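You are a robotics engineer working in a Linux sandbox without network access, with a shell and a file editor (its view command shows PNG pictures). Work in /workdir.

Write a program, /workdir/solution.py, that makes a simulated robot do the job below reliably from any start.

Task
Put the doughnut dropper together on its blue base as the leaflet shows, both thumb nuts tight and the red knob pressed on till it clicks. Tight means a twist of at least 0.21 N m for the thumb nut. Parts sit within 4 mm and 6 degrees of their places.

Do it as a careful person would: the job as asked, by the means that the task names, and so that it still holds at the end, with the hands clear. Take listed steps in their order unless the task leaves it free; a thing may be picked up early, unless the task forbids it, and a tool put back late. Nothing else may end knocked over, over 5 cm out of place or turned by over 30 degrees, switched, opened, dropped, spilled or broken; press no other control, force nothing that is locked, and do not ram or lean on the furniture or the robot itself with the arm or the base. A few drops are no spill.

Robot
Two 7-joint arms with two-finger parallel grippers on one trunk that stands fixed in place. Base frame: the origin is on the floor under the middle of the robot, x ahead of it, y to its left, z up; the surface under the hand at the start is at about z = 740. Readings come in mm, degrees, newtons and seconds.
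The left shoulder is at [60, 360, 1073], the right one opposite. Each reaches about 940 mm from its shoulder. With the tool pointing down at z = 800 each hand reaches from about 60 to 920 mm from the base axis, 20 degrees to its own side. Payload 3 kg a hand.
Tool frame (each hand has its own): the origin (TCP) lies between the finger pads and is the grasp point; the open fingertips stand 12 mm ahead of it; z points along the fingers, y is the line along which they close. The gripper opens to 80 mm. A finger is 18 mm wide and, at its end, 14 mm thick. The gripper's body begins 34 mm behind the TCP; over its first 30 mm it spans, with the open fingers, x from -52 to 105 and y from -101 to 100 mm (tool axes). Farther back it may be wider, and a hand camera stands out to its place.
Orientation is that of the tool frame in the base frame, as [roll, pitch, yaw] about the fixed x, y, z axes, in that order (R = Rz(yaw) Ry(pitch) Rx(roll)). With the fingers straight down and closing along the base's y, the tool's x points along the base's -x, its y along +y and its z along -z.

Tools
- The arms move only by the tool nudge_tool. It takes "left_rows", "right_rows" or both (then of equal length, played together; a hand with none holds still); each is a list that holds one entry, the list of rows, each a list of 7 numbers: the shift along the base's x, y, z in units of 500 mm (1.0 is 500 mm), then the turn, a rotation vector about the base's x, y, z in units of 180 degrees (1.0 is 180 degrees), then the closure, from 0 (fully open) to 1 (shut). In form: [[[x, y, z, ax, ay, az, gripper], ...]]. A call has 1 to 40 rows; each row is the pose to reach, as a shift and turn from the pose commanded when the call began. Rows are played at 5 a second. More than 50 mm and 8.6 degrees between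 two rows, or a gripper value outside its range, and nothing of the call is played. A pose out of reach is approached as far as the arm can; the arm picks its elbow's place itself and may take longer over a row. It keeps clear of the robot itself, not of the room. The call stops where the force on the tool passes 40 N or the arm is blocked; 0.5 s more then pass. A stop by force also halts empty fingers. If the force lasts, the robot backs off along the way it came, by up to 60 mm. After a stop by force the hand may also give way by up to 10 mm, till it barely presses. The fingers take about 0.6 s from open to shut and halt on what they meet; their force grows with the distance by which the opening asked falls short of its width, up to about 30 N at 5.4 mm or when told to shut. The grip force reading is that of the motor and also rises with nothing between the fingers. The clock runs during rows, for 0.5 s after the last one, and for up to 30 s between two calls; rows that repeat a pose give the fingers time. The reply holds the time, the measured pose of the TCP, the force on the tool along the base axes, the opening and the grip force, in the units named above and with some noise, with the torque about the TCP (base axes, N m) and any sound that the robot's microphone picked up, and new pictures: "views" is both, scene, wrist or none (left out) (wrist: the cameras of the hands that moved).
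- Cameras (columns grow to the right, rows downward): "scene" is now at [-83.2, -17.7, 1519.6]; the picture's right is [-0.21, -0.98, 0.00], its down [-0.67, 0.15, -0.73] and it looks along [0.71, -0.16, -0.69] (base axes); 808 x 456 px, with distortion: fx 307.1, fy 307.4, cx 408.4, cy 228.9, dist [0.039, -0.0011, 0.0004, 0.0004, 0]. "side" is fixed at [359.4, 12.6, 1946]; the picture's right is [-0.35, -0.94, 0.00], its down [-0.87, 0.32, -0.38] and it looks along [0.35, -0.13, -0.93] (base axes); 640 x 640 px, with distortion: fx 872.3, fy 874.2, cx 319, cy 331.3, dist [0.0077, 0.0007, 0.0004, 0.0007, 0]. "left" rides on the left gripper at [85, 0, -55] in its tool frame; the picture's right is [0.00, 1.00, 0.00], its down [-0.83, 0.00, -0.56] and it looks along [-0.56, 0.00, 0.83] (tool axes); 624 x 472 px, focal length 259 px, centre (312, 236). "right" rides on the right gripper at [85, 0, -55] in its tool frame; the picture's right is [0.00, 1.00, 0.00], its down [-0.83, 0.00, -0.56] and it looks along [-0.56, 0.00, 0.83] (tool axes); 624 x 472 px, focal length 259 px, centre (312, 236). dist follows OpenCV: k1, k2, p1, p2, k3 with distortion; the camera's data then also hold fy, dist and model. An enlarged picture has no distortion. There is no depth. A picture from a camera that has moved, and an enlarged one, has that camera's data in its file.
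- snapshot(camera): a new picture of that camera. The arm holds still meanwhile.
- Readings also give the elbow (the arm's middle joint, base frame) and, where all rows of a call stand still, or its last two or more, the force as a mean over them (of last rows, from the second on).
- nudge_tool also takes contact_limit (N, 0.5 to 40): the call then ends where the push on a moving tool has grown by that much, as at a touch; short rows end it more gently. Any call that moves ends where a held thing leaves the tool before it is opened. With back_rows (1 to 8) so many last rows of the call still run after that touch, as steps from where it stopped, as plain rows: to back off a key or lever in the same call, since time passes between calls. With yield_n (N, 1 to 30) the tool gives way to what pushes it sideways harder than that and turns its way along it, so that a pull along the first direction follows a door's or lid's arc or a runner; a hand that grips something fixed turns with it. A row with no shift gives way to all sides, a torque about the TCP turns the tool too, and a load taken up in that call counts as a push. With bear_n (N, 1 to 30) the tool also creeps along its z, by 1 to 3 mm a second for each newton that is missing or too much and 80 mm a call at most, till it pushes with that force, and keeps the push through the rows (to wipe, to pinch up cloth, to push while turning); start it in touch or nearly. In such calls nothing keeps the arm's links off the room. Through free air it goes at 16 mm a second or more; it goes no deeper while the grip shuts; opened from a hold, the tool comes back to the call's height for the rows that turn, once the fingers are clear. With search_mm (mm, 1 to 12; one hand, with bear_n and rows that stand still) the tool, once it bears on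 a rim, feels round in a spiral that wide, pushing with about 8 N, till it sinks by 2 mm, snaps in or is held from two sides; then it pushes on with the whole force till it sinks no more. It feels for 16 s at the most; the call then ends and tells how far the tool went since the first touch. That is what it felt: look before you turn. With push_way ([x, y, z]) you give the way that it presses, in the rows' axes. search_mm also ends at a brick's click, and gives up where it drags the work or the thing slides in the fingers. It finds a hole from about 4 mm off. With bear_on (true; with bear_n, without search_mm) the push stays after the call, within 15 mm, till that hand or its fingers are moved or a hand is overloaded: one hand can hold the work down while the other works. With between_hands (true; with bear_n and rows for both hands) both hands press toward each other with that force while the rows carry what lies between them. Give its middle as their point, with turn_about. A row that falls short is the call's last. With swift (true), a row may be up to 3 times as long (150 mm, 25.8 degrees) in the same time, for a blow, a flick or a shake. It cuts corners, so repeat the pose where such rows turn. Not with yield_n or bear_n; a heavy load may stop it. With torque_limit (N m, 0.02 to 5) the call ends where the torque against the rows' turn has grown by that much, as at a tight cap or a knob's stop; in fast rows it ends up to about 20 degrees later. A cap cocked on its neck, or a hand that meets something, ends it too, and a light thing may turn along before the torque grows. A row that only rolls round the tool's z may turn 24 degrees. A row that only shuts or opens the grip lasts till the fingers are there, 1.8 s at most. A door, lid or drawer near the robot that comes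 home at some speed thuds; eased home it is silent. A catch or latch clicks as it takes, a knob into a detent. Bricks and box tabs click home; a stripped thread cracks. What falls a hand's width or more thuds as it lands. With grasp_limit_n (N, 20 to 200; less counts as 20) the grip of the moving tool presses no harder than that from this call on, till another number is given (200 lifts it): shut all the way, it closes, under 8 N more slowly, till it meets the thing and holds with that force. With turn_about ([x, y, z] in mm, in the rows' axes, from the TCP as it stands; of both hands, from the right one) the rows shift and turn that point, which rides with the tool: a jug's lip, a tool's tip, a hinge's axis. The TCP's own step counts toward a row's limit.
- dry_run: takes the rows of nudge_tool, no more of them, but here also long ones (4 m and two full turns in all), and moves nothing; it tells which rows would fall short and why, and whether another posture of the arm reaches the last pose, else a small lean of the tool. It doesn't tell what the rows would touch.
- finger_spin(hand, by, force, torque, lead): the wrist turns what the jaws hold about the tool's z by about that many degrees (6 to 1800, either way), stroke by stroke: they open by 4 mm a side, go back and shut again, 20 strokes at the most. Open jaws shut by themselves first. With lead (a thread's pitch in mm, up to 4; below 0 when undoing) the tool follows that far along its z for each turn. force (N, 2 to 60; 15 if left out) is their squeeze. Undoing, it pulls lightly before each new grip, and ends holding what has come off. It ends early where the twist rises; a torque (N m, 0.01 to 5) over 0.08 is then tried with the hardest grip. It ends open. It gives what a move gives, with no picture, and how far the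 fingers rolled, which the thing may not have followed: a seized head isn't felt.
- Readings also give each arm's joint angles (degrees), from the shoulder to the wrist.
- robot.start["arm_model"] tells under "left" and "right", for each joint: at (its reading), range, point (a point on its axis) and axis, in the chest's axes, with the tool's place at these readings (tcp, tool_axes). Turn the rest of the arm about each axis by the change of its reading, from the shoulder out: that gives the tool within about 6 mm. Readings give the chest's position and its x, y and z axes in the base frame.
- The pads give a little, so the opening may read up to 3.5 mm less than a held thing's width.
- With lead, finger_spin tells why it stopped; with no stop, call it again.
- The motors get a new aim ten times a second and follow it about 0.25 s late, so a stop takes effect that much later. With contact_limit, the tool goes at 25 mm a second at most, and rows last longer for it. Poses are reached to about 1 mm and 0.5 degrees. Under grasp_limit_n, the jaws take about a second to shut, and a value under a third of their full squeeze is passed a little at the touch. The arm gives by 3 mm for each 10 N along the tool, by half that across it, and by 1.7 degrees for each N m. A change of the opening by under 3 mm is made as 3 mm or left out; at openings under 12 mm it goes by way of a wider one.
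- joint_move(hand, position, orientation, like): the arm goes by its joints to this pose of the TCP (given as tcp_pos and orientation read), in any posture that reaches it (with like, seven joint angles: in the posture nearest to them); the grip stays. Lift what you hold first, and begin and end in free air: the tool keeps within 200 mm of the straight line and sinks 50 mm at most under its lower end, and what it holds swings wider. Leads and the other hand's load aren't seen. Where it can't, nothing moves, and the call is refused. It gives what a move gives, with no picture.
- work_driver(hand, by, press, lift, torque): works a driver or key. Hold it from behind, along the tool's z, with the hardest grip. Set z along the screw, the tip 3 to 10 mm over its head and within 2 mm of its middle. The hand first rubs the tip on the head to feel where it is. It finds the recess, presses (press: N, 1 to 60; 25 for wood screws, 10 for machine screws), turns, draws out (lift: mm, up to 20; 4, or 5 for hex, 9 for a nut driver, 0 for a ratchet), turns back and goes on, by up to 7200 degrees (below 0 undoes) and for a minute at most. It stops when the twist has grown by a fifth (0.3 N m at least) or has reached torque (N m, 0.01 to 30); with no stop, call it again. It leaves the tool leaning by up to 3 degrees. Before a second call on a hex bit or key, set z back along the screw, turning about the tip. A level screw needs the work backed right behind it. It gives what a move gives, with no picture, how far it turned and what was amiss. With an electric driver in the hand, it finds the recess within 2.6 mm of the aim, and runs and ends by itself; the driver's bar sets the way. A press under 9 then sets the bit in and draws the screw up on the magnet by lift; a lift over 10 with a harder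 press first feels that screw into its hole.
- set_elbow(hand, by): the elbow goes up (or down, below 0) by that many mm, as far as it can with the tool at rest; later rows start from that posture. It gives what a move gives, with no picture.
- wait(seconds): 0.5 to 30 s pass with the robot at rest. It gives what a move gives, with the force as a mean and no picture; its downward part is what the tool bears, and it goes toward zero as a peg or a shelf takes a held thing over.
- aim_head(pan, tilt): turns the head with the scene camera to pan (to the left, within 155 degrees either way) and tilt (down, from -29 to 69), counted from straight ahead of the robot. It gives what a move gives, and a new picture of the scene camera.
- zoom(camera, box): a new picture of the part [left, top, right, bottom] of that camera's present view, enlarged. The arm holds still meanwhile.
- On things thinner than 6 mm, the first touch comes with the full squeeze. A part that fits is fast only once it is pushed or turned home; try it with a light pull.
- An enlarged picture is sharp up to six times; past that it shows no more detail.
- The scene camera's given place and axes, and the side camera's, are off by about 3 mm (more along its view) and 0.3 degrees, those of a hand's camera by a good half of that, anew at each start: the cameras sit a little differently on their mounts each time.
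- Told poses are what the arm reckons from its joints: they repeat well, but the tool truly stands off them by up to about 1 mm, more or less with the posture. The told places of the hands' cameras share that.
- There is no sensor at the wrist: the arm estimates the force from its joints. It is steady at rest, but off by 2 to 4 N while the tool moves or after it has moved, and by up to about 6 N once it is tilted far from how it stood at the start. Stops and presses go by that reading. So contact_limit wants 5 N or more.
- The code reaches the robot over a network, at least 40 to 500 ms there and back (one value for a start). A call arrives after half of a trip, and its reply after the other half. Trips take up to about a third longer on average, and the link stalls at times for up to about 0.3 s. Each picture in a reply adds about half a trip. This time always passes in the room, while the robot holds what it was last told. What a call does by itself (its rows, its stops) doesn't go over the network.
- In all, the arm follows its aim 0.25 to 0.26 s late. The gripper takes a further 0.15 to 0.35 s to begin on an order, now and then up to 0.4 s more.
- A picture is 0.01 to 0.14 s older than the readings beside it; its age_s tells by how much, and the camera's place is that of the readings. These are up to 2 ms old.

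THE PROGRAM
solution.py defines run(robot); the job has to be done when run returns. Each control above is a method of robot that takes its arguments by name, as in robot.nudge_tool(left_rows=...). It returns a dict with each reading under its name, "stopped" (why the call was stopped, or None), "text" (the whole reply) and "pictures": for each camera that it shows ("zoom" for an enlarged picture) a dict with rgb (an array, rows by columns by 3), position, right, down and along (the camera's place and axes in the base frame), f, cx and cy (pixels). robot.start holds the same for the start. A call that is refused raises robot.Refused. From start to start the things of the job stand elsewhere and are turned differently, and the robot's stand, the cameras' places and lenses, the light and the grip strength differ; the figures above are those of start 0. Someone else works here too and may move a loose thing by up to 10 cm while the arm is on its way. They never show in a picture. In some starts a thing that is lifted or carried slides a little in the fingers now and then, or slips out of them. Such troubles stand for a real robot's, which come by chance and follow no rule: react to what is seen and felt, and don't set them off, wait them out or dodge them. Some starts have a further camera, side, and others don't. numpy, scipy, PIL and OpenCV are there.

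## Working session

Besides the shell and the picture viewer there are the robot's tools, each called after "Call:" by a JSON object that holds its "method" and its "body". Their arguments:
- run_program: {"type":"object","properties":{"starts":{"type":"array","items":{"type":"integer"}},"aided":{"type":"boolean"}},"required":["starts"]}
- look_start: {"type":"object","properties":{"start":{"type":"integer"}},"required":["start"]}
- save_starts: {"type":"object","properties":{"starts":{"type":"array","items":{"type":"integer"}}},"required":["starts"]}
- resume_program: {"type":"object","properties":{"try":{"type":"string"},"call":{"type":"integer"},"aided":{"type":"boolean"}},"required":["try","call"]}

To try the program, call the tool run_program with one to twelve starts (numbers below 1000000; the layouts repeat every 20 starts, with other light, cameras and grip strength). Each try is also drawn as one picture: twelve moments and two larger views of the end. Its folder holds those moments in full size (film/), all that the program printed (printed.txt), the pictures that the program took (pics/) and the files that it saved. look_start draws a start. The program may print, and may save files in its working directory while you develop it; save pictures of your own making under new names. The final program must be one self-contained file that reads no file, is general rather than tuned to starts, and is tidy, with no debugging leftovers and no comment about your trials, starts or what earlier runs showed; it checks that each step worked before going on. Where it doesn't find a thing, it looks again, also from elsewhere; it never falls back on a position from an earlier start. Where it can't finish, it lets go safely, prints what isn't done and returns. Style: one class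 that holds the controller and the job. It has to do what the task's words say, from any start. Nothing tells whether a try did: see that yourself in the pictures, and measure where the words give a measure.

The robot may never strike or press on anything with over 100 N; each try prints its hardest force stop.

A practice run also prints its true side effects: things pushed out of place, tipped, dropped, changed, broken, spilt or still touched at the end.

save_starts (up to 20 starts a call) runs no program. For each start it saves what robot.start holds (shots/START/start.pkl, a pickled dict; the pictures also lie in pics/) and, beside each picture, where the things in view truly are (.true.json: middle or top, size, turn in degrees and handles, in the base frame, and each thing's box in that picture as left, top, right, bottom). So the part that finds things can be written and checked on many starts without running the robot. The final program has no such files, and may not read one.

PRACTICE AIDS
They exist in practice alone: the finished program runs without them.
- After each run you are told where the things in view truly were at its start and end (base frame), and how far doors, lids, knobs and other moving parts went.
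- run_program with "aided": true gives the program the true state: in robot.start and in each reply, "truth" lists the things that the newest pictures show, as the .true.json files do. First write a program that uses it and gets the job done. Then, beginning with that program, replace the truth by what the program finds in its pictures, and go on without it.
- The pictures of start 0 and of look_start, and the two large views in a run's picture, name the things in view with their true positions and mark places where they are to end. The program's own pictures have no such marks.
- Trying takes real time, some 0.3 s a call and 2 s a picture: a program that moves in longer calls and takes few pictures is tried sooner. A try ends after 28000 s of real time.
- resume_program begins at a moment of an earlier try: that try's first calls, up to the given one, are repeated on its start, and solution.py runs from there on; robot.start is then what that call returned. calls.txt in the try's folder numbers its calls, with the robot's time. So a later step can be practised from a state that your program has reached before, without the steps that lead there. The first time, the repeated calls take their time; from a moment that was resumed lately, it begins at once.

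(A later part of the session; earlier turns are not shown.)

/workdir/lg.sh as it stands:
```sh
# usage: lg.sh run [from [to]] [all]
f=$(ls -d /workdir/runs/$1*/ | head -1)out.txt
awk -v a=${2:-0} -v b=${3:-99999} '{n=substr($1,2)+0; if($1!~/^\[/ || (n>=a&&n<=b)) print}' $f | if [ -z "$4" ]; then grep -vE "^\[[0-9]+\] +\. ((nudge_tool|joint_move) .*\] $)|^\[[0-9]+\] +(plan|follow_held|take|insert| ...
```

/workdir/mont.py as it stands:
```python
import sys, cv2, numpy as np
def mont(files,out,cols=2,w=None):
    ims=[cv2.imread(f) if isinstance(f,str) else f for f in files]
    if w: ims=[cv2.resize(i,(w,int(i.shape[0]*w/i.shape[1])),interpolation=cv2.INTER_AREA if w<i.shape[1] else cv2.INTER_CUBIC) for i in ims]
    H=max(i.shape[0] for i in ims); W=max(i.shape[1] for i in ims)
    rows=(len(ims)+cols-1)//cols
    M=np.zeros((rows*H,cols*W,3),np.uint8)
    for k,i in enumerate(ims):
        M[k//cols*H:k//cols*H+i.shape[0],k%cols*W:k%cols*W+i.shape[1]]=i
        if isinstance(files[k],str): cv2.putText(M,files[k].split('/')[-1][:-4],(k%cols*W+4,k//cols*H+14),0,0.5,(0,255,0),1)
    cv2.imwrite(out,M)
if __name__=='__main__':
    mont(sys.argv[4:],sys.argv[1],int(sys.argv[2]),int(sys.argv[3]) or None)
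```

```bash
cd /workdir; bash lg.sh 038_start126 505 670 | cut -c1-170 | head -120; ls runs/038_start126/ runs/038_start126/dbg | head -30
```

```text
[511] fit plunger [511] sup 0.88 [819. -445.2 839.4] tilt 0.0 d [-1.5 2.7 0.5] err [0. -0.2 0.4] ttilt 0
[511] -> right final cost 0.28 w 19 lift 0 yaw/lean (-90, 0) (0, 0) [819. -445.2 913.4] [757.2 -122.1 972.5]
[517] fit plunger [517] sup 0.83 [818.7 -444.9 884.3] tilt 0.1 d [0.1 0.1 0.4] err [-0.3 0.1 0.3] ttilt 0
[517] -> right final cost 0.09 w lift 0 yaw/lean (-90, 0) (0, 0) [818.6 -444.8 958. ] [757.2 -122.2 972.6]
[519] INJECT drop {'step': 8, 'at': 519}
[520] . nudge_tool r 6 t 1295.9 [621.3 -123.7 1050.2] o 34.2 F [-0.9, -0.6, -0.3] q [31 12 -8 107 2 62 22] heard: thud
[521] TROUBLE it slipped out of the fingers
[521] free_hands (real 2105s)
[524] survey (real 2111s)
[525] fit base [525] sup 0.82 [758.2 -120.8 808.9] tilt 0.0 d [1.6 -0.6 0. ] err [2.2 0.2 1.9] ttilt 0
[525] fit knob [525] sup 0.75 [792. -371.7 765.9] tilt 0.0 d [0.2 -0.1 -0. ] err [-2. -1.7 -0.1] ttilt 0
[525] fit batter hopper [525] sup 0.9 [758.6 -121.7 887.1] tilt 0.1 d [1.4 0.4 0. ] err [1.6 -0.7 0.1] ttilt 0
[525] inspect plunger (real 2112s)
[533] fit plunger [528, 533] sup 0.25 [648.3 -96.9 830. ] tilt 14.3 d [1.8 1.5 -2.2] err [-35.7 -18.9 24. ] ttilt 51
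[533] fit plunger [528, 533] sup 0.24 [642.8 -96.8 810.6] tilt 13.6 d [1.3 1.6 -1.7] err [-41.2 -18.8 4.6] ttilt 51
[533] fit plunger [528, 533] sup 0.22 [637.6 -98.6 816.9] tilt 7.9 d [1.1 -0.2 -0.4] err [-46.4 -20.6 10.9] ttilt 51
[533] fit plunger [528, 533] sup 0.22 [647.7 -97.3 832.4] tilt 15.1 d [1.2 1.1 0.1] err [-36.3 -19.3 26.4] ttilt 51
[533] fit plunger [528, 533] sup 0.21 [642.6 -98.1 811.3] tilt 13.8 d [1.1 0.3 -0.9] err [-41.4 -20.1 5.3] ttilt 51
[533] fit plunger [528, 533] sup 0.25 [648.9 -95.6 820.4] tilt 19.6 d [2.4 2.8 -1.9] err [-35.1 -17.6 14.4] ttilt 51
[533] fit plunger [528, 533] sup 0.23 [648.5 -96.8 829.8] tilt 14.6 d [0.2 0.1 -0.3] err [-35.5 -18.8 23.8] ttilt 51
[533] fit plunger [528] sup 0.22 [648.5 -96.7 829.7] tilt 14.6 d [0. 0.1 -0. ] err [-35.5 -18.7 23.7] ttilt 51
[533] fit plunger [533] sup 0.28 [648.5 -97. 829.7] tilt 14.6 d [-0. -0.2 -0. ] err [-35.5 -19. 23.7] ttilt 51
[533] -> inspect False
[537] fit plunger [537] sup 0.36 [662.2 -89.3 766.3] tilt 93.0 d [40.7 34.1 -234.7] err [-21.8 -11.3 -39.7] ttilt 51
[537] inspect plunger (real 2170s)
[545] fit plunger [540, 545] sup 0.27 [688.4 -74.2 791.8] tilt 63.1 d [1.2 0.1 0.5] err [4.4 3.8 -14.2] ttilt 51
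[545] fit plunger [540, 545] sup 0.28 [689. -74.2 792.3] tilt 64.4 d [1.9 0.1 1. ] err [5. 3.8 -13.7] ttilt 51
[545] fit plunger [540, 545] sup 0.29 [687.4 -74.8 792. ] tilt 61.1 d [0.2 -0.5 0.8] err [3.4 3.2 -14. ] ttilt 51
[545] fit plunger [540, 545] sup 0.28 [689.2 -73.9 791.4] tilt 66.8 d [2.1 0.4 0.1] err [5.2 4.1 -14.6] ttilt 51
[545] fit plunger [540, 545] sup 0.28 [687.5 -64.9 792.7] tilt 61.2 d [0.4 -0.6 1.4] err [3.5 13.1 -13.3] ttilt 51
[545] fit plunger [540, 545] sup 0.26 [689. -74.1 791.5] tilt 64.6 d [1.8 0.2 0.2] err [5. 3.9 -14.5] ttilt 51
[545] fit plunger [540, 545] sup 0.27 [687.4 -74.8 792.5] tilt 60.7 d [0. -0. 0.5] err [3.4 3.2 -13.5] ttilt 51
[545] fit plunger [540] sup 0.36 [687.6 -74.7 792.6] tilt 60.7 d [0.3 0.1 0.1] err [3.6 3.3 -13.4] ttilt 51
[545] fit plunger [545] sup 0.23 [687.3 -75. 792.5] tilt 60.7 d [-0.1 -0.1 -0. ] err [3.3 3. -13.5] ttilt 51
[545] -> inspect False
[545] fit plunger [537] sup 0.45 [575.6 -93. 821.3] tilt 35.0 d [-45.9 30.4 -179.7] err [-108.4 -15. 15.3] ttilt 51
[545] inspect plunger (real 2244s)
[552] fit plunger [548, 552] sup 0.27 [591.1 -82.6 840.5] tilt 31.4 d [0.5 0.3 -0.8] err [-92.9 -4.6 34.5] ttilt 51
[552] fit plunger [548, 552] sup 0.29 [600.5 -78.6 826.9] tilt 28.9 d [-0.2 -0.7 0.5] err [-83.5 -0.6 20.9] ttilt 51
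[552] fit plunger [548, 552] sup 0.32 [602.9 -117.9 824.9] tilt 33.1 d [2.3 0.1 -1.5] err [-81.1 -39.9 18.9] ttilt 51
[552] fit plunger [548, 552] sup 0.28 [600.1 -93. 825.9] tilt 25.5 d [-0.5 -0. -0.4] err [-83.9 -15. 19.9] ttilt 51
[552] fit plunger [548, 552] sup 0.29 [601.4 -87.3 826.1] tilt 30.4 d [0.7 0.7 -0.3] err [-82.6 -9.3 20.1] ttilt 51
[552] fit plunger [548, 552] sup 0.32 [601.5 -119.5 820.2] tilt 31.5 d [0.8 -1.6 -1.2] err [-82.5 -41.5 14.2] ttilt 51
[552] fit plunger [548, 552] sup 0.35 [603.5 -117.8 824.4] tilt 33.0 d [0.6 0.1 -0.5] err [-80.5 -39.8 18.4] ttilt 51
[552] fit plunger [548] sup 0.37 [603.7 -117.8 824.4] tilt 33.0 d [0.2 -0. 0.1] err [-80.3 -39.8 18.4] ttilt 51
[552] fit plunger [552] sup 0.34 [603.5 -117.8 824.3] tilt 33.0 d [-0. -0. -0.] err [-80.5 -39.8 18.3] ttilt 51
[552] -> inspect False
[556] fit plunger [556] sup 0.39 [625.4 -104. 827.2] tilt 0.0 d [3.9 19.4 -173.9] err [-58.6 -26. 21.2] ttilt 51
[556] inspect plunger (real 2359s)
[565] fit plunger [560, 565] sup 0.28 [631.4 -104.6 822.3] tilt 6.8 d [1. -0.6 0.1] err [-52.6 -26.6 16.3] ttilt 51
[565] fit plunger [560, 565] sup 0.23 [635.8 -92.3 832.5] tilt 6.6 d [0.4 1.7 0.3] err [-48.2 -14.3 26.5] ttilt 51
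[565] fit plunger [560, 565] sup 0.26 [646.2 -98.2 821.1] tilt 15.9 d [0.8 0.8 -1.1] err [-37.8 -20.2 15.1] ttilt 51
[565] fit plunger [560, 565] sup 0.29 [636.6 -102.6 821.9] tilt 8.9 d [1.2 1.4 -0.2] err [-47.4 -24.6 15.9] ttilt 51
[565] fit plunger [560, 565] sup 0.23 [645.2 -87.1 816.5] tilt 14.9 d [-0.2 1.9 -0.7] err [-38.8 -9.1 10.5] ttilt 51
[565] fit plunger [560, 565] sup 0.24 [639.5 -103.2 838.2] tilt 8.8 d [-0.9 0.8 1. ] err [-44.5 -25.2 32.2] ttilt 51
[565] fit plunger [560, 565] sup 0.3 [637. -102.4 822.1] tilt 8.9 d [0.4 0.2 0.2] err [-47. -24.4 16.1] ttilt 51
[565] fit plunger [560] sup 0.45 [637.1 -102.4 822.2] tilt 8.9 d [0.1 0. 0.1] err [-46.9 -24.4 16.2] ttilt 51
[565] fit plunger [565] sup 0.18 [637. -102.4 822.1] tilt 8.9 d [0.1 -0. -0.1] err [-47. -24.4 16.1] ttilt 51
[565] -> inspect False
[565] fit plunger [556] sup 0.46 [785.4 -243.6 839.8] tilt 20.0 d [163.9 -120.2 -161.2] err [101.4 -165.6 33.8] ttilt 51
[565] inspect plunger (real 2481s)
[573] fit plunger [570, 573] sup 0.15 [784.2 -242.9 814.9] tilt 28.4 d [-1.2 0.8 0.1] err [100.2 -164.9 8.9] ttilt 51
[573] fit plunger [570, 573] sup 0.22 [773. -241.6 813.9] tilt 30.4 d [-2.4 2. -1. ] err [89. -163.6 7.9] ttilt 51
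[573] fit plunger [570, 573] sup 0.16 [774.8 -227.7 834.4] tilt 21.5 d [-0.7 0.9 -0.4] err [90.8 -149.7 28.4] ttilt 51
[573] fit plunger [570, 573] sup 0.12 [790.6 -242.5 815. ] tilt 27.9 d [0.2 1.1 0.1] err [106.6 -164.5 9. ] ttilt 51
[573] fit plunger [570, 573] sup 0.16 [770.8 -244.4 819.1] tilt 28.5 d [0.4 -0.7 -0.8] err [86.8 -166.4 13.1] ttilt 51
[573] fit plunger [570, 573] sup 0.14 [785.9 -225.4 866.3] tilt 8.3 d [0.5 -1.8 1.5] err [101.9 -147.4 60.3] ttilt 51
[573] fit plunger [570, 573] sup 0.23 [772.5 -241.9 814.3] tilt 29.7 d [-0.5 -0.4 0.4] err [88.5 -163.9 8.3] ttilt 51
[573] fit plunger [570] sup 0.2 [772.4 -242. 814.2] tilt 29.7 d [-0.1 -0. -0.1] err [88.4 -164. 8.2] ttilt 51
[573] fit plunger [573] sup 0.26 [772.6 -241.9 814.3] tilt 29.7 d [0.1 0.1 -0. ] err [88.6 -163.9 8.3] ttilt 51
[573] -> inspect False
[578] fit plunger [578] sup 0.34 [663.1 -89.7 766.3] tilt 93.0 d [41.6 33.8 -234.7] err [-20.9 -11.7 -39.7] ttilt 51
[578] inspect plunger (real 2595s)
[585] fit plunger [581, 585] sup 0.29 [688.7 -74. 793.4] tilt 63.6 d [0.6 0.6 2.2] err [4.7 4. -12.6] ttilt 51
[585] fit plunger [581, 585] sup 0.28 [688.7 -73.9 792.3] tilt 62.5 d [0.6 0.8 1. ] err [4.7 4.1 -13.7] ttilt 51
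[585] fit plunger [581, 585] sup 0.3 [688.6 -74. 793.6] tilt 64.1 d [0.6 0.6 2.4] err [4.6 4. -12.4] ttilt 51
[585] fit plunger [581, 585] sup 0.31 [690.1 -73.5 793.7] tilt 64.9 d [2.1 1.2 2.4] err [6.1 4.5 -12.3] ttilt 51
[585] fit plunger [581, 585] sup 0.26 [690.6 -70.9 792.8] tilt 62.2 d [2.5 -1.2 1.6] err [6.6 7.1 -13.2] ttilt 51
[585] fit plunger [581, 585] sup 0.28 [688.9 -73.7 792.4] tilt 66.0 d [0.8 0.9 1.1] err [4.9 4.3 -13.6] ttilt 51
[585] fit plunger [581, 585] sup 0.35 [690.4 -73.3 793.7] tilt 64.8 d [0.3 0.2 0. ] err [6.4 4.7 -12.3] ttilt 51
[585] fit plunger [581] sup 0.44 [690.5 -73.2 793.6] tilt 64.8 d [0.1 0.1 -0.1] err [6.5 4.8 -12.4] ttilt 51
[585] fit plunger [585] sup 0.24 [690.3 -73.3 793.7] tilt 64.8 d [-0.1 -0. -0. ] err [6.3 4.7 -12.3] ttilt 51
[585] -> inspect False
[588] fit plunger [588] sup 0.3 [644.9 -499.9 754.4] tilt 93.0 d [23.4 -376.5 -246.7] err [-39.1 -421.9 -51.6] ttilt 51
[588] inspect plunger (real 2642s)
[595] fit plunger [593, 595] sup 0.25 [650.4 -512.8 750.9] tilt 120.2 d [0.4 -2.9 -3.5] err [-33.6 -434.8 -55.1] ttilt 51
[595] fit plunger [593, 595] sup 0.27 [654.4 -514.9 749. ] tilt 120.7 d [-0.6 -0.1 -0.3] err [-29.6 -436.9 -57. ] ttilt 51
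[595] fit plunger [593, 595] sup 0.25 [644. -514.2 749.6] tilt 119.7 d [-0.9 0.7 0.3] err [-40. -436.2 -56.4] ttilt 51
[595] fit plunger [593, 595] sup 0.23 [665.3 -514. 749.8] tilt 121.2 d [0.3 0.8 0.4] err [-18.7 -436. -56.2] ttilt 51
[595] fit plunger [593, 595] sup 0.27 [654.7 -513.9 749.9] tilt 120.8 d [-0.3 1. 0.6] err [-29.3 -435.9 -56.1] ttilt 51
[595] fit plunger [593, 595] sup 0.23 [641. -515.6 748.7] tilt 118.5 d [1. -0.7 -0.7] err [-43. -437.6 -57.3] ttilt 51
[595] fit plunger [593, 595] sup 0.27 [654.5 -514.8 749.1] tilt 120.6 d [-0.1 -1. -0.8] err [-29.5 -436.8 -56.9] ttilt 51
[595] fit plunger [593] sup 0.17 [654.5 -514.9 749.3] tilt 120.6 d [-0.1 -0.1 0.1] err [-29.5 -436.9 -56.7] ttilt 51
[595] fit plunger [595] sup 0.39 [654.5 -514.9 749. ] tilt 120.6 d [-0. -0.1 -0.1] err [-29.5 -436.9 -57. ] ttilt 51
[595] -> inspect False
[599] fit plunger [599] sup 0.33 [762.8 281. 754.2] tilt 93.0 d [141.3 404.4 -246.8] err [78.8 359. -51.8] ttilt 51
[599] inspect plunger (real 2690s)
[606] fit plunger [602, 606] sup 0.16 [753.3 290. 732.4] tilt 115.1 d [0.5 -0.9 -1.8] err [69.3 368. -73.6] ttilt 51
[606] fit plunger [602, 606] sup 0.15 [762.3 286. 744.4] tilt 107.1 d [-0.5 0. 0.2] err [78.3 364. -61.6] ttilt 51
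[606] fit plunger [602, 606] sup 0.17 [743.3 291.1 732.1] tilt 113.9 d [0.5 0.1 -2.2] err [59.3 369.1 -73.9] ttilt 51
[606] fit plunger [602, 606] sup 0.16 [759.7 281.2 754. ] tilt 96.7 d [-3.1 0.2 -0.2] err [75.7 359.2 -52. ] ttilt 51
[606] fit plunger [602, 606] sup 0.14 [775.9 286.4 748.2] tilt 107.9 d [-2. 0.5 4. ] err [91.9 364.4 -57.8] ttilt 51
[606] fit plunger [602, 606] sup 0.18 [757.5 281.3 755.6] tilt 98.9 d [-0.3 0.4 1.3] err [73.5 359.3 -50.4] ttilt 51
[606] fit plunger [602, 606] sup 0.2 [757.5 281.2 755.9] tilt 99.3 d [0. -0.1 0.3] err [73.5 359.2 -50.1] ttilt 51
[606] fit plunger [602] sup 0.22 [757.5 281.2 755.9] tilt 99.3 d [-0. -0. -0.] err [73.5 359.2 -50.1] ttilt 51
[606] fit plunger [606] sup 0.19 [757.5 281. 755.8] tilt 99.3 d [-0. -0.2 -0. ] err [73.5 359. -50.2] ttilt 51
[606] -> inspect False
[609] fit plunger [609] sup 0.46 [974. -74.6 839.2] tilt 0.0 d [352.5 48.8 -161.8] err [290. 3.4 33.2] ttilt 51
[609] inspect plunger (real 2741s)
[609] -> inspect False
[610] fit plunger [610] sup 0.43 [1111.7 -354.4 754.1] tilt 93.0 d [490.2 -231. -246.9] err [427.7 -276.4 -51.9] ttilt 51
[610] inspect plunger (real 2752s)
[610] -> inspect False
[611] fit plunger [611] sup 0.39 [1126.5 35.1 827.1] tilt 0.0 d [505. 158.6 -173.9] err [442.5 113.1 21.1] ttilt 51
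[611] inspect plunger (real 2761s)
[611] -> inspect False
[614] fit plunger [614] sup 0.4 [629.4 -98.5 827.4] tilt 0.0 d [7.9 24.9 -173.6] err [-54.6 -20.5 21.4] ttilt 51
[614] inspect plunger (real 2790s)
[619] fit plunger [616, 619] sup 0.25 [649.4 -93.3 828.1] tilt 16.7 d [-0. 0.2 0.7] err [-34.6 -15.3 22.1] ttilt 51
[619] fit plunger [616, 619] sup 0.25 [639.1 -102.6 822. ] tilt 10.2 d [-0.3 0.9 -0.4] err [-44.9 -24.6 16. ] ttilt 51
runs/038_start126/:
calls.txt
dbg
film
film.png
out.txt
pics
printed.txt
solution.py

runs/038_start126/dbg:
002.jpg
002.pkl
003.jpg
003.pkl
004.jpg
004.pkl
005.jpg
005.pkl
007.jpg
007.pkl
008.jpg
008.pkl
009.jpg
009.pkl
010.jpg
010.pkl
015.jpg
015.pkl
016.jpg
```

```bash
cd /workdir; cat src/b_kit.py; cat off.py; cat tmp/t5.py
```

```text
# ----------------------------------------------------------------------------------------- hand

DOWN = turn(y=180)
UP = np.array([0, 0, 1.0])
HANDS = ("right", "left")
CAMERA_MOUNT = shift(85, 0, -55) @ turn(y=-34.2) @ turn(z=90)
BODY = model(block((-22, 22), (-102, 102), (-60, -34)), block((-30, 30), (-104, 104), (-115, -60)),
             block((-52, -22), (-16, 16), (-82, -45)), block((30, 72), (-6, 6), (-98, -72)),
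             block((72, 108), (-14, 14), (-85, -66)), block((78, 96), (-14, 14), (-66, -50)), gap=10)
BODY_CORNERS = model(*BODY.solids, gap=300).skin
BACK = shift(z=-25)   # the last stretch to a grip goes along the fingers


@cache
def fingers(opening):
    """The two fingers in the tool's frame."""
    steps = [(9, (0, 14.5), (-7, 12)), (10, (7, 20.5), (-15, -7)), (10.5, (11, 26.5), (-35, -15))]
    return model(*[block((-half, half), side * (opening / 2 + np.array(ys)), zs)
                   for half, ys, zs in steps for side in (-1, 1)], gap=5)


def pad_edges(opening):
    """The edges of the dark finger pads that a hand's own camera sees sharply."""
    corners = [((8.6, 1, 9.25), (8.6, 8, 9.25)), ((8.6, 9.63, 7.9), (8.6, 9.63, -4.1)),
               ((6, 8.6, -5.6), (-8, 8.4, -5.6)), ((-9.4, 1, -5.33), (-9.4, 7.5, -5.33))]
    return model(wires([(np.array(ends) + [0, opening / 2, 0]) * [1, side, 1] for ends in corners for side in (-1, 1)]))


def pinches(frames, width, aheads=(5, 8), cost=0.0, spare=14, pitches=range(-170, 181, 10)):
    """Grips that pinch the origin of one of the frames along its y, with the tool pitched about that line.

    The pinch lies by one of aheads in front of the TCP. Frames and aheads come in the order of preference."""
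    return [Record(pose=frame @ DOWN @ turn(y=pitch) @ shift(z=-ahead), width=width, opening=min(width + spare, 80),
                   cost=cost + 0.2 * min(choice, 3) + 0.3 * depth + abs(pitch) / 200)
            for choice, frame in enumerate(frames) for depth, ahead in enumerate(aheads) for pitch in pitches]


def across(*heights, bearings=(0,), y=0):
    """Frames for pinching a part across its axis."""
    return [shift(0, y, height) @ turn(z=bearing) for height in heights for bearing in bearings]


def end_pinches(height, radius=0):
    """Grips on a round part by its two ends, at that distance from its axis."""
    frames = [shift(radius, 0, height / 2) @ turn(y=90) @ turn(z=bearing) for bearing in (90, 270)]
    return pinches(frames, height, (4, 8), cost=2, pitches=[0])


def astride(radius, height, slope=0):
    """Frames for pinching a vessel's wall, with one finger inside."""
    return [shift(0, radius, height) @ turn(x=-slope) @ turn(z=bearing) for bearing in (0, 180)]


def suits(grip, skin):
    """Whether the hand can slide into the grip and shut without meeting the part's skin elsewhere."""
    points = carry(np.linalg.inv(grip.pose), skin)
    passing = np.vstack([points + UP * back for back in (0, 12, 25)])
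    tests = (BODY, points, 4), (fingers(grip.width + 3), points, 0), (fingers(grip.opening), passing, 1)
    return all(solid.depth(probes).max() < -margin for part, probes, margin in tests for solid in part.solids)


# ------------------------------------------------------------------------------------------ kit
# A part's frame has its origin in the middle of the foot and z up; long parts lie along y.

def kind(name, colour, solids, tilts=(0,), leans=(), grips=(), is_round=True, reversible=False, holder=()):
    """A kind of part. It rests at one of the tilts, or against something tall at about one of the leans.

    A reversible one works either way up."""
    shape = model(*solids, name=name, colour=colour, tilts=tilts, leans=leans, is_round=is_round,
                  reversible=reversible, holder=holder and model(*holder))
    skin = some(shape.skin, 2000)
    shape.grips = [grip for grip in grips if suits(grip, skin)]
    spins = [turn(z=angle) for angle in range(0, 360, 15 if is_round else 180)]
    flips = [np.eye(4)] + [turned(np.eye(4), (0, 180, 0), shape.middle)] * reversible
    shape.symmetries = np.array([flip @ spin for flip in flips for spin in spins])
    return shape


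def peg(height):
    return [lathe([(0, 0), (3.5, 0), (3.5, height), (0, height)])]


TABLE_HEIGHT = 740
BOARD_THICKNESS = 12
PLATE_TOP = 15.4
POST_TOP = 111
POSTS = (-80, 80)
REST_HEIGHT = 14

BOARD = kind("board", "wood", [block((-160, 160), (-360, 360), (-BOARD_THICKNESS, 0), rounded=True)], is_round=False)
BASE = kind("base", "blue",
            [block((-54.4, 54.4), (-104.6, 104.6), (3, 13.3), rounded=True), tube(42, 38.9, PLATE_TOP, 19.9)]
            + [lathe([(0, PLATE_TOP), (4, PLATE_TOP), (4, POST_TOP - 2.5), (3, POST_TOP), (0, POST_TOP)], y)
               for y in POSTS],
            is_round=False)
PAN = kind("drip pan", "pale", [lathe([(0, 0), (35.8, 0), (43.1, 23.8), (40, 23.8), (33, 2.6), (0, 2.6)])],
           tilts=(0, 180), grips=pinches(astride(39.5, 17.5, 17), 3.5, (4, 8), spare=19))
SPACER = kind("spacer tube", "black", [tube(11, 4.5, 0, 70)], tilts=(0, 90),
              grips=pinches(across(61, 48, 35), 22) + end_pinches(70), reversible=True, holder=peg(20))
BRIDGE = kind("bridge plate", "pale",
              [tube(35, 25.5, 0, 8)] + [block((-14, 14), (side * 28, side * 95), (0, 8)) for side in (-1, 1)],
              grips=pinches(across(4, 6, bearings=(90,)), 70, (3, 7.5))
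              + pinches(across(4, 6, bearings=(90,), y=50) + across(6, bearings=(90,), y=-50), 28, (7.5,), cost=2)
              + pinches([turn(z=90) @ frame for frame in astride(29.4, 6)], 11.2, (7.5,), cost=2),
              is_round=False, reversible=True,
              holder=[block((-22, 22), (y - 4, y + 4), (-REST_HEIGHT, 0)) for y in (-60, 60)])
NUT = kind("thumb nut", "gold", [lathe([(4.3, 0), (9.2, 0), (9.2, 4.8), (14, 4.8), (14, 16), (4.3, 16)])],
           tilts=(0, 46, 90, 180), holder=peg(10),
           grips=pinches(across(10, 13.5, 7), 28) + end_pinches(16))
SLEEVE = kind("forming sleeve", "pale",
              [lathe([(18, 0), (25, 0), (25, 32.3), (29.5, 32.3), (29.5, 43.2), (23.1, 43.2), (21.9, 41.3),
                      (21.9, 30.1), (18, 30.1)])],
              tilts=(0, 82, 180),
              grips=pinches(across(38, 41, 35), 59, (7.5, 3)) + pinches(across(18, 6), 50, (5,), cost=1)
              + end_pinches(43.2, 22))
HOPPER = kind("batter hopper", "pale",
              [lathe([(18, 0), (21, 0), (21, 12), (27, 12), (27, 20), (55, 66), (55, 87), (51, 87), (51, 67),
                      (18, 13)])],
              tilts=(0, 63, 180), holder=[tube(29, 22, 0, 8)],
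              grips=pinches(astride(53, 77), 4, (4,), spare=20) + pinches(across(15), 54, (7,), cost=1)
              + pinches(across(5), 42, (7,), cost=1))
PLUNGER = kind("plunger", "pale",
               [lathe([(0, 0), (17.5, 0), (17.5, 8), (4, 8), (4, 20), (17.5, 20), (17.5, 28), (4, 28), (4, 124),
                       (0, 124)]),
                lathe([(0, 124), (7.1, 124), (7.1, 159.3), (9.5, 159.3), (9.5, 163.3), (4, 163.3), (4, 174.6),
                       (0, 174.6)]),
                block((-7.4, 7.4), (-63, 63), (119.2, 124.2))]
               + [block((-7.4, 7.4), (side * 57, side * 63), (110, 119.2)) for side in (-1, 1)],
               tilts=(0, 93), leans=(20, 35, 50, 65, 80), is_round=False, holder=[tube(25, 18.5, 0, 30)],
               grips=[grip for bearing in range(0, 180, 30)
                      for grip in pinches(across(161.3, bearings=[bearing]), 19, (0, 8))]
               + pinches(across(143, 138), 14.2, cost=0.5) + pinches(across(70, 45, 100), 8, cost=1)
               + pinches(across(24), 35, cost=2))
KNOB = kind("knob", "red", [lathe([(0, 12), (4, 12), (4, 0), (9, 0), (16, 12), (16, 22), (9, 28), (0, 28)])],
            tilts=(0, 60, 90, 140, 180), holder=peg(10),
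            grips=pinches(across(17, 20, 14), 32, (2, 5, 8)) + end_pinches(28))


def seat(shape, height, entry, slack, y=0, host=None):
    """A part's place on the base. Its foot comes to the height, and begins to engage at the entry. It may
    be let go up to slack above its place. It sits in the host, or else on the base itself."""
    return Record(shape=shape, height=height, entry=entry, slack=slack, y=y, host=host)


NUT_SEATED = 93
THREAD_PITCH = 1.25
NUT_TURNING = Record(pose=shift(z=17.5) @ DOWN, opening=46)
KNOB_TAKING = Record(pose=shift(z=19) @ DOWN, opening=50)
KNOB_PRESSING = Record(pose=shift(z=44) @ DOWN, opening=0)
LEAFLET = [seat(PAN, PLATE_TOP, 20, 2),
           *[seat(SPACER, PLATE_TOP, POST_TOP, 50, y) for y in POSTS],
           seat(BRIDGE, 85, POST_TOP, 12),
           *[seat(NUT, 100, POST_TOP, 4, y) for y in POSTS],
           seat(SLEEVE, 60.6, 93, 22, host=BRIDGE),
           seat(HOPPER, 91.7, 104, 5, host=SLEEVE),
           seat(PLUNGER, 59.3, 110, 4, host=HOPPER),
           seat(KNOB, 222.6, 234, 3, host=PLUNGER)]
"""offline helpers"""
import pickle,time,sys,glob
import numpy as np, cv2
import prog, devrun
from prog import *
from devrun import drawn,load_state,load_thing,SH,TN
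from mont import mont
class Fake:
    start=pickle.load(open('/workdir/shots/0/start.pkl','rb'))
    class Refused(Exception): pass
def ld(run,n):
    d=pickle.load(open(glob.glob(f'/workdir/runs/{run}*/dbg/{n:03d}.pkl')[0],'rb'))
    a=Assembler(Fake()); load_state(a,d['state'])
    v=make_view(dict(rgb=cv2.imdecode(d['rgb'],1),f=d['f'],cx=d['cx'],cy=d['cy']),d['camera'])
    v.truth=d['truth']; v.a=a; v.d=d; v.hand=None
    for h in HANDS:
        if d['blockers'] and np.allclose(d['blockers'][0],a.tool(h)): v.blockers=[thing(fingers(a.opening(h)),a.tool(h))]; v.hand=h
    return v
def show(ims,cols=2,w=None,out='/workdir/tmp/a.png'): mont(ims,out,cols,w)
import sys; sys.path.insert(0,'/workdir')
from off import *
for n in (348,359):
    v=ld('029_start116',n); a=v.a; part=a.lost[0]; T=v.truth['dropper plunger'][0]; print(T['centre'],T['tilt'])
    spot=a.floor(middle_of(part)[None])[0]; w=a.beyond_known(v)
    t=time.time(); q,s=a.sighting(part,w,partial(a.places_around,spot),PLUNGER.leans)
    print(np.round(carry(q,PLUNGER.middle)-T['centre']),round(float(tilt(q))),round(s,2),round(time.time()-t))
```

```bash
cd /workdir; python -c "
from mont import mont
import cv2
mont([cv2.imread('runs/038_start126/dbg/%03d.jpg'%n)[:,:,::-1] for n in (528,533,537,545,556,565)],'tmp/a.png',3,520)
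" || cat mont.py
```

```text
(no output)
```

```bash
cd /workdir; cat src/c_vision.py
```

```text
# --------------------------------------------------------------------------------------- vision
# A view is a picture with its camera's pose (x right, y down, z along the view) and the things
# that moved with the camera and block a part of it: the fingers and what they hold.

def camera_pose(picture):
    pose = shift(*picture["position"])
    pose[:3, :3] = np.transpose([picture["right"], picture["down"], picture["along"]])
    return pose


def make_view(picture, camera, blockers=()):
    rgb = picture["rgb"].astype(np.float32)
    tone = cv2.GaussianBlur(np.sqrt(255 * rgb), (0, 0), 0.8)
    dx, dy = (cv2.Sobel(tone, cv2.CV_32F, *order) / 8 for order in ((1, 0), (0, 1)))
    tensor = [(a * b).sum(2) for a, b in ((dx, dx), (dx, dy), (dy, dy))]
    grain = max(0.6, float(np.sqrt(np.median(tensor[0] + tensor[2]))))
    return Record(rgb=rgb, tone=tone, tensor=tensor, grain=grain, maps={}, unexplained=np.ones_like(tensor[0]),
                  camera=camera, blockers=list(blockers), f=picture["f"],
                  centre=np.array([picture["cx"], picture["cy"]]), size=np.array(rgb.shape[1::-1]))


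def in_camera(view, points):
    return (points - view.camera[:3, 3]) @ view.camera[:3, :3]


def project(view, points):
    local = in_camera(view, points)
    return view.f * local[..., :2] / np.maximum(local[..., 2:], 1) + view.centre


def pixel_size(view, point):
    return max(in_camera(view, point)[2], 30) / view.f


def sample(image, pixels):
    return cv2.remap(image, (pixels - 0.5).astype(np.float32), None, cv2.INTER_LINEAR, borderMode=cv2.BORDER_REPLICATE)


def in_picture(view, points, margin=-4):
    pixels = project(view, points)
    return ((pixels > -margin) & (pixels < view.size + margin)).all(-1)


def hidden(points, eye, items):
    """Which of the points the things hide from the eye."""
    result = np.zeros(len(points), bool)
    ranges = length(eye - points)
    rays = (eye - points) / ranges[:, None]
    for item in pieces(items):
        offset = middle_of(item) - points
        nearest = (offset * rays).sum(1)
        chord = np.sqrt(np.maximum(item.shape.radius ** 2 - length(offset) ** 2 + nearest ** 2, 0))
        start, end = np.maximum(nearest - chord, 0.8), np.minimum(nearest + chord, ranges)
        index = np.flatnonzero((end > start) & ~result)
        if len(index):
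            steps = np.linspace(start[index], end[index], int(np.clip(item.shape.radius, 10, 90)), axis=1)
            inverse = np.linalg.inv(item.pose)
            starts, ways = carry(inverse, points[index]), rays[index] @ inverse[:3, :3].T
            probes = starts[:, None] + steps[..., None] * ways[:, None]
            for solid in item.shape.solids:
                result[index] |= (solid.depth(probes) > 0.3).any(1)
    return result


def outline(item, view, others=(), count=400, margin=-4):
    """Points in the room on those edges of the thing that the view should show, and the edges' directions."""
    eye = view.camera[:3, 3]
    gap = 2 * pixel_size(view, middle_of(item))
    points, ways = [], []
    for piece in pieces([item]):
        for solid in piece.shape.solids:
            line, way = (np.vstack(column) for column in zip(*solid.edges(carry(np.linalg.inv(piece.pose), eye), gap)))
            keep = in_picture(view, carry(piece.pose, line), margin)
            for other in piece.shape.solids:
                if other is not solid:
                    keep &= other.depth(line) < -0.4
            points.append(carry(piece.pose, line[keep]))
            ways.append(way[keep] @ piece.pose[:3, :3].T)
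    stride = 1 + sum(map(len, points)) // count
    points, ways = np.vstack(points)[::stride], np.vstack(ways)[::stride]
    keep = ~hidden(points, eye, [item, *others])
    return points[keep], ways[keep]


def image_normals(view, points, ways):
    tangents = project(view, points + 0.1 * ways) - project(view, points)
    return tangents[:, ::-1] * [-1, 1] / (length(tangents)[:, None] + 1e-9)


def edge_maps(view, slack):
    """For eight directions, one map under the other: is there a sharp edge within slack pixels?"""
    slack = int(np.clip(round(slack), 0, 12))
    if slack not in view.maps:
        xx, xy, yy = view.tensor
        strength = [np.sqrt(np.maximum(xx * np.cos(a) ** 2 + xy * np.sin(2 * a) + yy * np.sin(a) ** 2, 0))
                    for a in np.arange(8, dtype=np.float32) * np.float32(np.pi / 8)]
        disc = cv2.getStructuringElement(cv2.MORPH_ELLIPSE, (2 * slack + 1,) * 2)
        maps = []
        for k in range(8):
            edge = np.maximum(strength[k] - 1.5 * strength[k - 4] - view.grain, 0) / (strength[k] + 3 * view.grain)
            edge = cv2.GaussianBlur(cv2.dilate(edge * view.unexplained, disc), (0, 0), 0.3 + slack / 3)
            maps.append(edge - 0.6 * cv2.blur(edge, (8 * slack + 15,) * 2))
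        view.maps[slack] = np.vstack(maps).astype(np.float32)
    return view.maps[slack]


def colour_map(view, colour):
    """How well each pixel has the colour, from 0 to 1."""
    if colour not in view.maps:
        red, green, blue = np.moveaxis(np.log(cv2.GaussianBlur(view.rgb, (0, 0), 1.2) + 6), 2, 0)
        likeness = {"blue": (blue - red) / 0.2,
                    "red": (red - green - 0.55) / 0.25,
                    "gold": np.minimum(green - blue - 0.55, 0.75 - red + green) / 0.2,
                    "black": (np.median(red) - red - 0.6) / 0.4,
                    "wood": (red - blue - 0.4) / 0.15,
                    "pale": np.minimum(0.62 - red + blue, 0.2 + red - blue) / 0.2}[colour]
        view.maps[colour] = np.clip(likeness, 0, 1).astype(np.float32)
    return view.maps[colour]


def look_up(image, view, points, shifts, layers=0):
    """The image's values at the points after each of the shifts, and which of them lie in the picture."""
    local, steps = np.float32(in_camera(view, points).T), np.float32(shifts @ view.camera[:3, :3]).T
    x, y, z = (step[:, None] + place for step, place in zip(steps, local))
    scale = np.float32(view.f) / np.maximum(z, 1)
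    (left, top), (width, height) = np.float32(view.centre - 0.5), view.size.tolist()
    x, y = x * scale + left, y * scale + top
    inside = (x > 1) & (x < width - 2) & (y > 1) & (y < height - 2)
    return cv2.remap(image, x, y + np.float32(layers * height), cv2.INTER_LINEAR) * inside, inside.sum(1)


def colour_share(item, view, shifts):
    """How much of the thing has its own colour after each of the shifts."""
    values, counts = look_up(colour_map(view, item.shape.colour), view, carry(item.pose, item.shape.dots[:40]), shifts)
    return values.sum(1) / np.maximum(counts, 20)


def match(item, view, shifts, step, others=()):
    """How well the thing's outline lies on edges after each of the shifts, which are step apart."""
    pixel = pixel_size(view, middle_of(item))
    points, ways = outline(item, view, others, count=180, margin=abs(shifts).max() / pixel)
    if len(points) < 10:
        return np.zeros(len(shifts))
    normals = image_normals(view, points, ways)
    directions = np.round(np.arctan2(normals[:, 1], normals[:, 0]) * 8 / np.pi) % 8
    values, counts = look_up(edge_maps(view, 0.5 * step / pixel), view, points, shifts, directions)
    return values.sum(1) / np.maximum(counts, 0.6 * counts.max() + 1)


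def edge_offsets(view, pixels, normals, reach):
    """How far along its normal the edge near each pixel lies, and how clear it is, from 0 to 1."""
    steps = spread(reach + 1.5, 0.5)
    line = pixels[:, None] + normals[:, None] * steps[:, None]
    sideways = normals[:, None, ::-1] * [-1.5, 1.5]
    profile = sum(sample(view.tone, line + k * sideways) for k in (-1, 0, 1)) / 3
    slope = length(profile[:, 2:] - profile[:, :-2])
    before, here, after = slope[:, :-2], slope[:, 1:-1], slope[:, 2:]
    clarity = np.clip((here / view.grain - 1.5) / 3, 0, 1) * (here >= before) * (here >= after)
    clarity = clarity * sample(view.unexplained, line[:, 2:-2])
    steps = steps[2:-2]
    best = np.arange(len(pixels)), np.argmax(clarity * np.sqrt(here) * np.exp(-1.5 * (steps / reach) ** 2), 1)
    bend = np.minimum(before[best] - 2 * here[best] + after[best], -1e-6)
    return steps[best[1]] + np.clip(0.25 * (before[best] - after[best]) / bend, -0.5, 0.5), clarity[best]


def fit(item, views, others, freedom, reach=1.5, axes=np.eye(3), pivot=None):
    """Moves the thing's outline onto the edges of the views, which lie up to reach mm from it.

    freedom tells how far it may plausibly shift along the axes and turn about them at the pivot.
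    Returns the pose and its support: the share of the visible outline that lies on an edge then."""
    pivot = middle_of(item) if pivot is None else pivot
    change, pose = np.zeros(6), item.pose
    for share in (1, 0.6, 0.35, 0.2, 0):
        seen, hits = [], []
        for view in views:
            points, ways = outline(moved(item, pose), view, [*others, *view.blockers])
            if len(points) >= 12:
                pixels, normals = project(view, points), image_normals(view, points, ways)
                pixel = pixel_size(view, points.mean(0))
                near = max(1.0, 0.5 / pixel)
                span = max(2 * near, share * reach / pixel)
                offsets, clarity = edge_offsets(view, pixels, normals, span)
                targets = pixels + normals * offsets[:, None]
                seen.append((view, carry(np.linalg.inv(pose), points), targets, normals, clarity, span / 3))
                hits.extend(clarity * (abs(offsets) < near))
        if not seen:
            return item.pose, 0.0
        for _ in range(4 if share else 0):
            matrix = np.diag(1 / np.maximum(freedom, 1e-3) ** 2)
            pull = -matrix @ change
            for view, own_points, targets, normals, clarity, scale in seen:
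                points = carry(pose, own_points)
                local = in_camera(view, points)
                misses = ((targets - project(view, points)) * normals).sum(1)
                slopes = np.c_[normals, -(normals * local[:, :2]).sum(1) / local[:, 2]] * view.f / local[:, 2:]
                slopes = slopes @ view.camera[:3, :3].T
                rows = np.c_[slopes @ axes, np.radians(np.cross(points - pivot, slopes)) @ axes]
                weights = clarity / (scale ** 2 + misses ** 2) / 10
                matrix = matrix + rows.T @ (rows * weights[:, None])
                pull = pull + rows.T @ (weights * misses)
            change = change + np.linalg.solve(matrix, pull)
            pose = shift(*axes @ change[:3]) @ turned(item.pose, axes @ change[3:], pivot)
    in_the_open = sum(len(outline(moved(item, pose), view, view.blockers)[0]) for view in views)
    return pose, float(sum(hits) / max(len(hits), in_the_open / 2))


def best_fit(item, poses, views, others, freedom, **options):
    """The best of the fits that begin at each of the poses."""
    fits = [fit(moved(item, pose), views, others, freedom, **options) for pose in poses]
    return max(fits, key=lambda result: result[1], default=(item.pose, 0.0))


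def ranked(scored):
    return [entry for _, entry in sorted(scored, key=lambda pair: -pair[0])]


def track(item, views, others, shifts, step, turns=((0, 0, 0),), pivot=None):
    """Poses near that of a thing, the likeliest first: each of the turns with its best shift."""
    pivot, turns = middle_of(item) if pivot is None else pivot, np.array(turns, float)
    shift_costs, turn_costs = (0.03 * length(changes) / (length(changes).max() + 1) for changes in (shifts, turns))
    found = []
    for vector, cost in zip(turns, turn_costs):
        trial = moved(item, turned(item.pose, vector, pivot))
        scores = np.mean([match(trial, view, shifts, step, [*others, *view.blockers]) for view in views], 0)
        scores -= shift_costs
        found.append((scores.max() - cost, shift(*shifts[scores.argmax()]) @ trial.pose))
    return ranked(found)


def explain(view, items, others):
    """The view without the edges that these things account for."""
    unexplained = view.unexplained.copy()
    for item in items:
        rest = without(others, item)
        pose, support = fit(item, [view], rest, [1.5] * 3 + [0.3] * 3, reach=3)
        points = outline(moved(item, pose) if support > 0.3 else item, view, [*rest, *view.blockers], count=4000)[0]
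        width = int(2.5 + 0.6 / pixel_size(view, middle_of(item)))
        for pixel in project(view, points).astype(int).tolist():
            cv2.circle(unexplained, pixel, width, 0, -1)
    return Record(**{**vars(view), "maps": {}, "unexplained": unexplained})


def resting_poses(shape, tilts, gap=8):
    """The ways in which a part rests on a level surface at these tilts, with its middle over the origin.

    From one heading to the next, its ends move by about gap mm."""
    poses = []
    for angle in tilts:
        lying = turn(y=angle) @ shift(*-shape.middle)
        lying = shift(z=-carry(lying, shape.skin)[:, 2].min()) @ lying
        arc = 360 if angle % 180 and not shape.reversible else 180
        count = 1 if shape.is_round and not angle % 180 else int(np.radians(arc) * max(shape.radius, 30) / gap) + 1
        poses += [turn(z=heading) @ lying for heading in (np.arange(count) - count // 2) * arc / count]
    return poses


def search(item, view, places, step, poses):
    """The likeliest poses of a thing that rests in one of the given ways at one of the places."""
    if not len(places):
        return []
    found = []
    tile = 0.2 * length(places.mean(0) - view.camera[:3, 3])
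    tiles = np.unique(np.floor(places[:, :2] / tile), axis=0, return_inverse=True)[1].ravel()
    for index in range(tiles.max() + 1):
        centre = places[tiles == index].mean(0)
        shifts = places[tiles == index] - centre
        for pose in poses:
            trial = moved(item, shift(*centre) @ pose)
            colours = colour_share(trial, view, shifts)
            likely = np.flatnonzero(colours > 0.15)
            if len(likely):
                scores = match(trial, view, shifts[likely], step) + 0.15 * np.minimum(colours[likely], 0.7)
                found.append((scores.max(), shift(*shifts[likely[scores.argmax()]]) @ trial.pose))
    return ranked(found)
```

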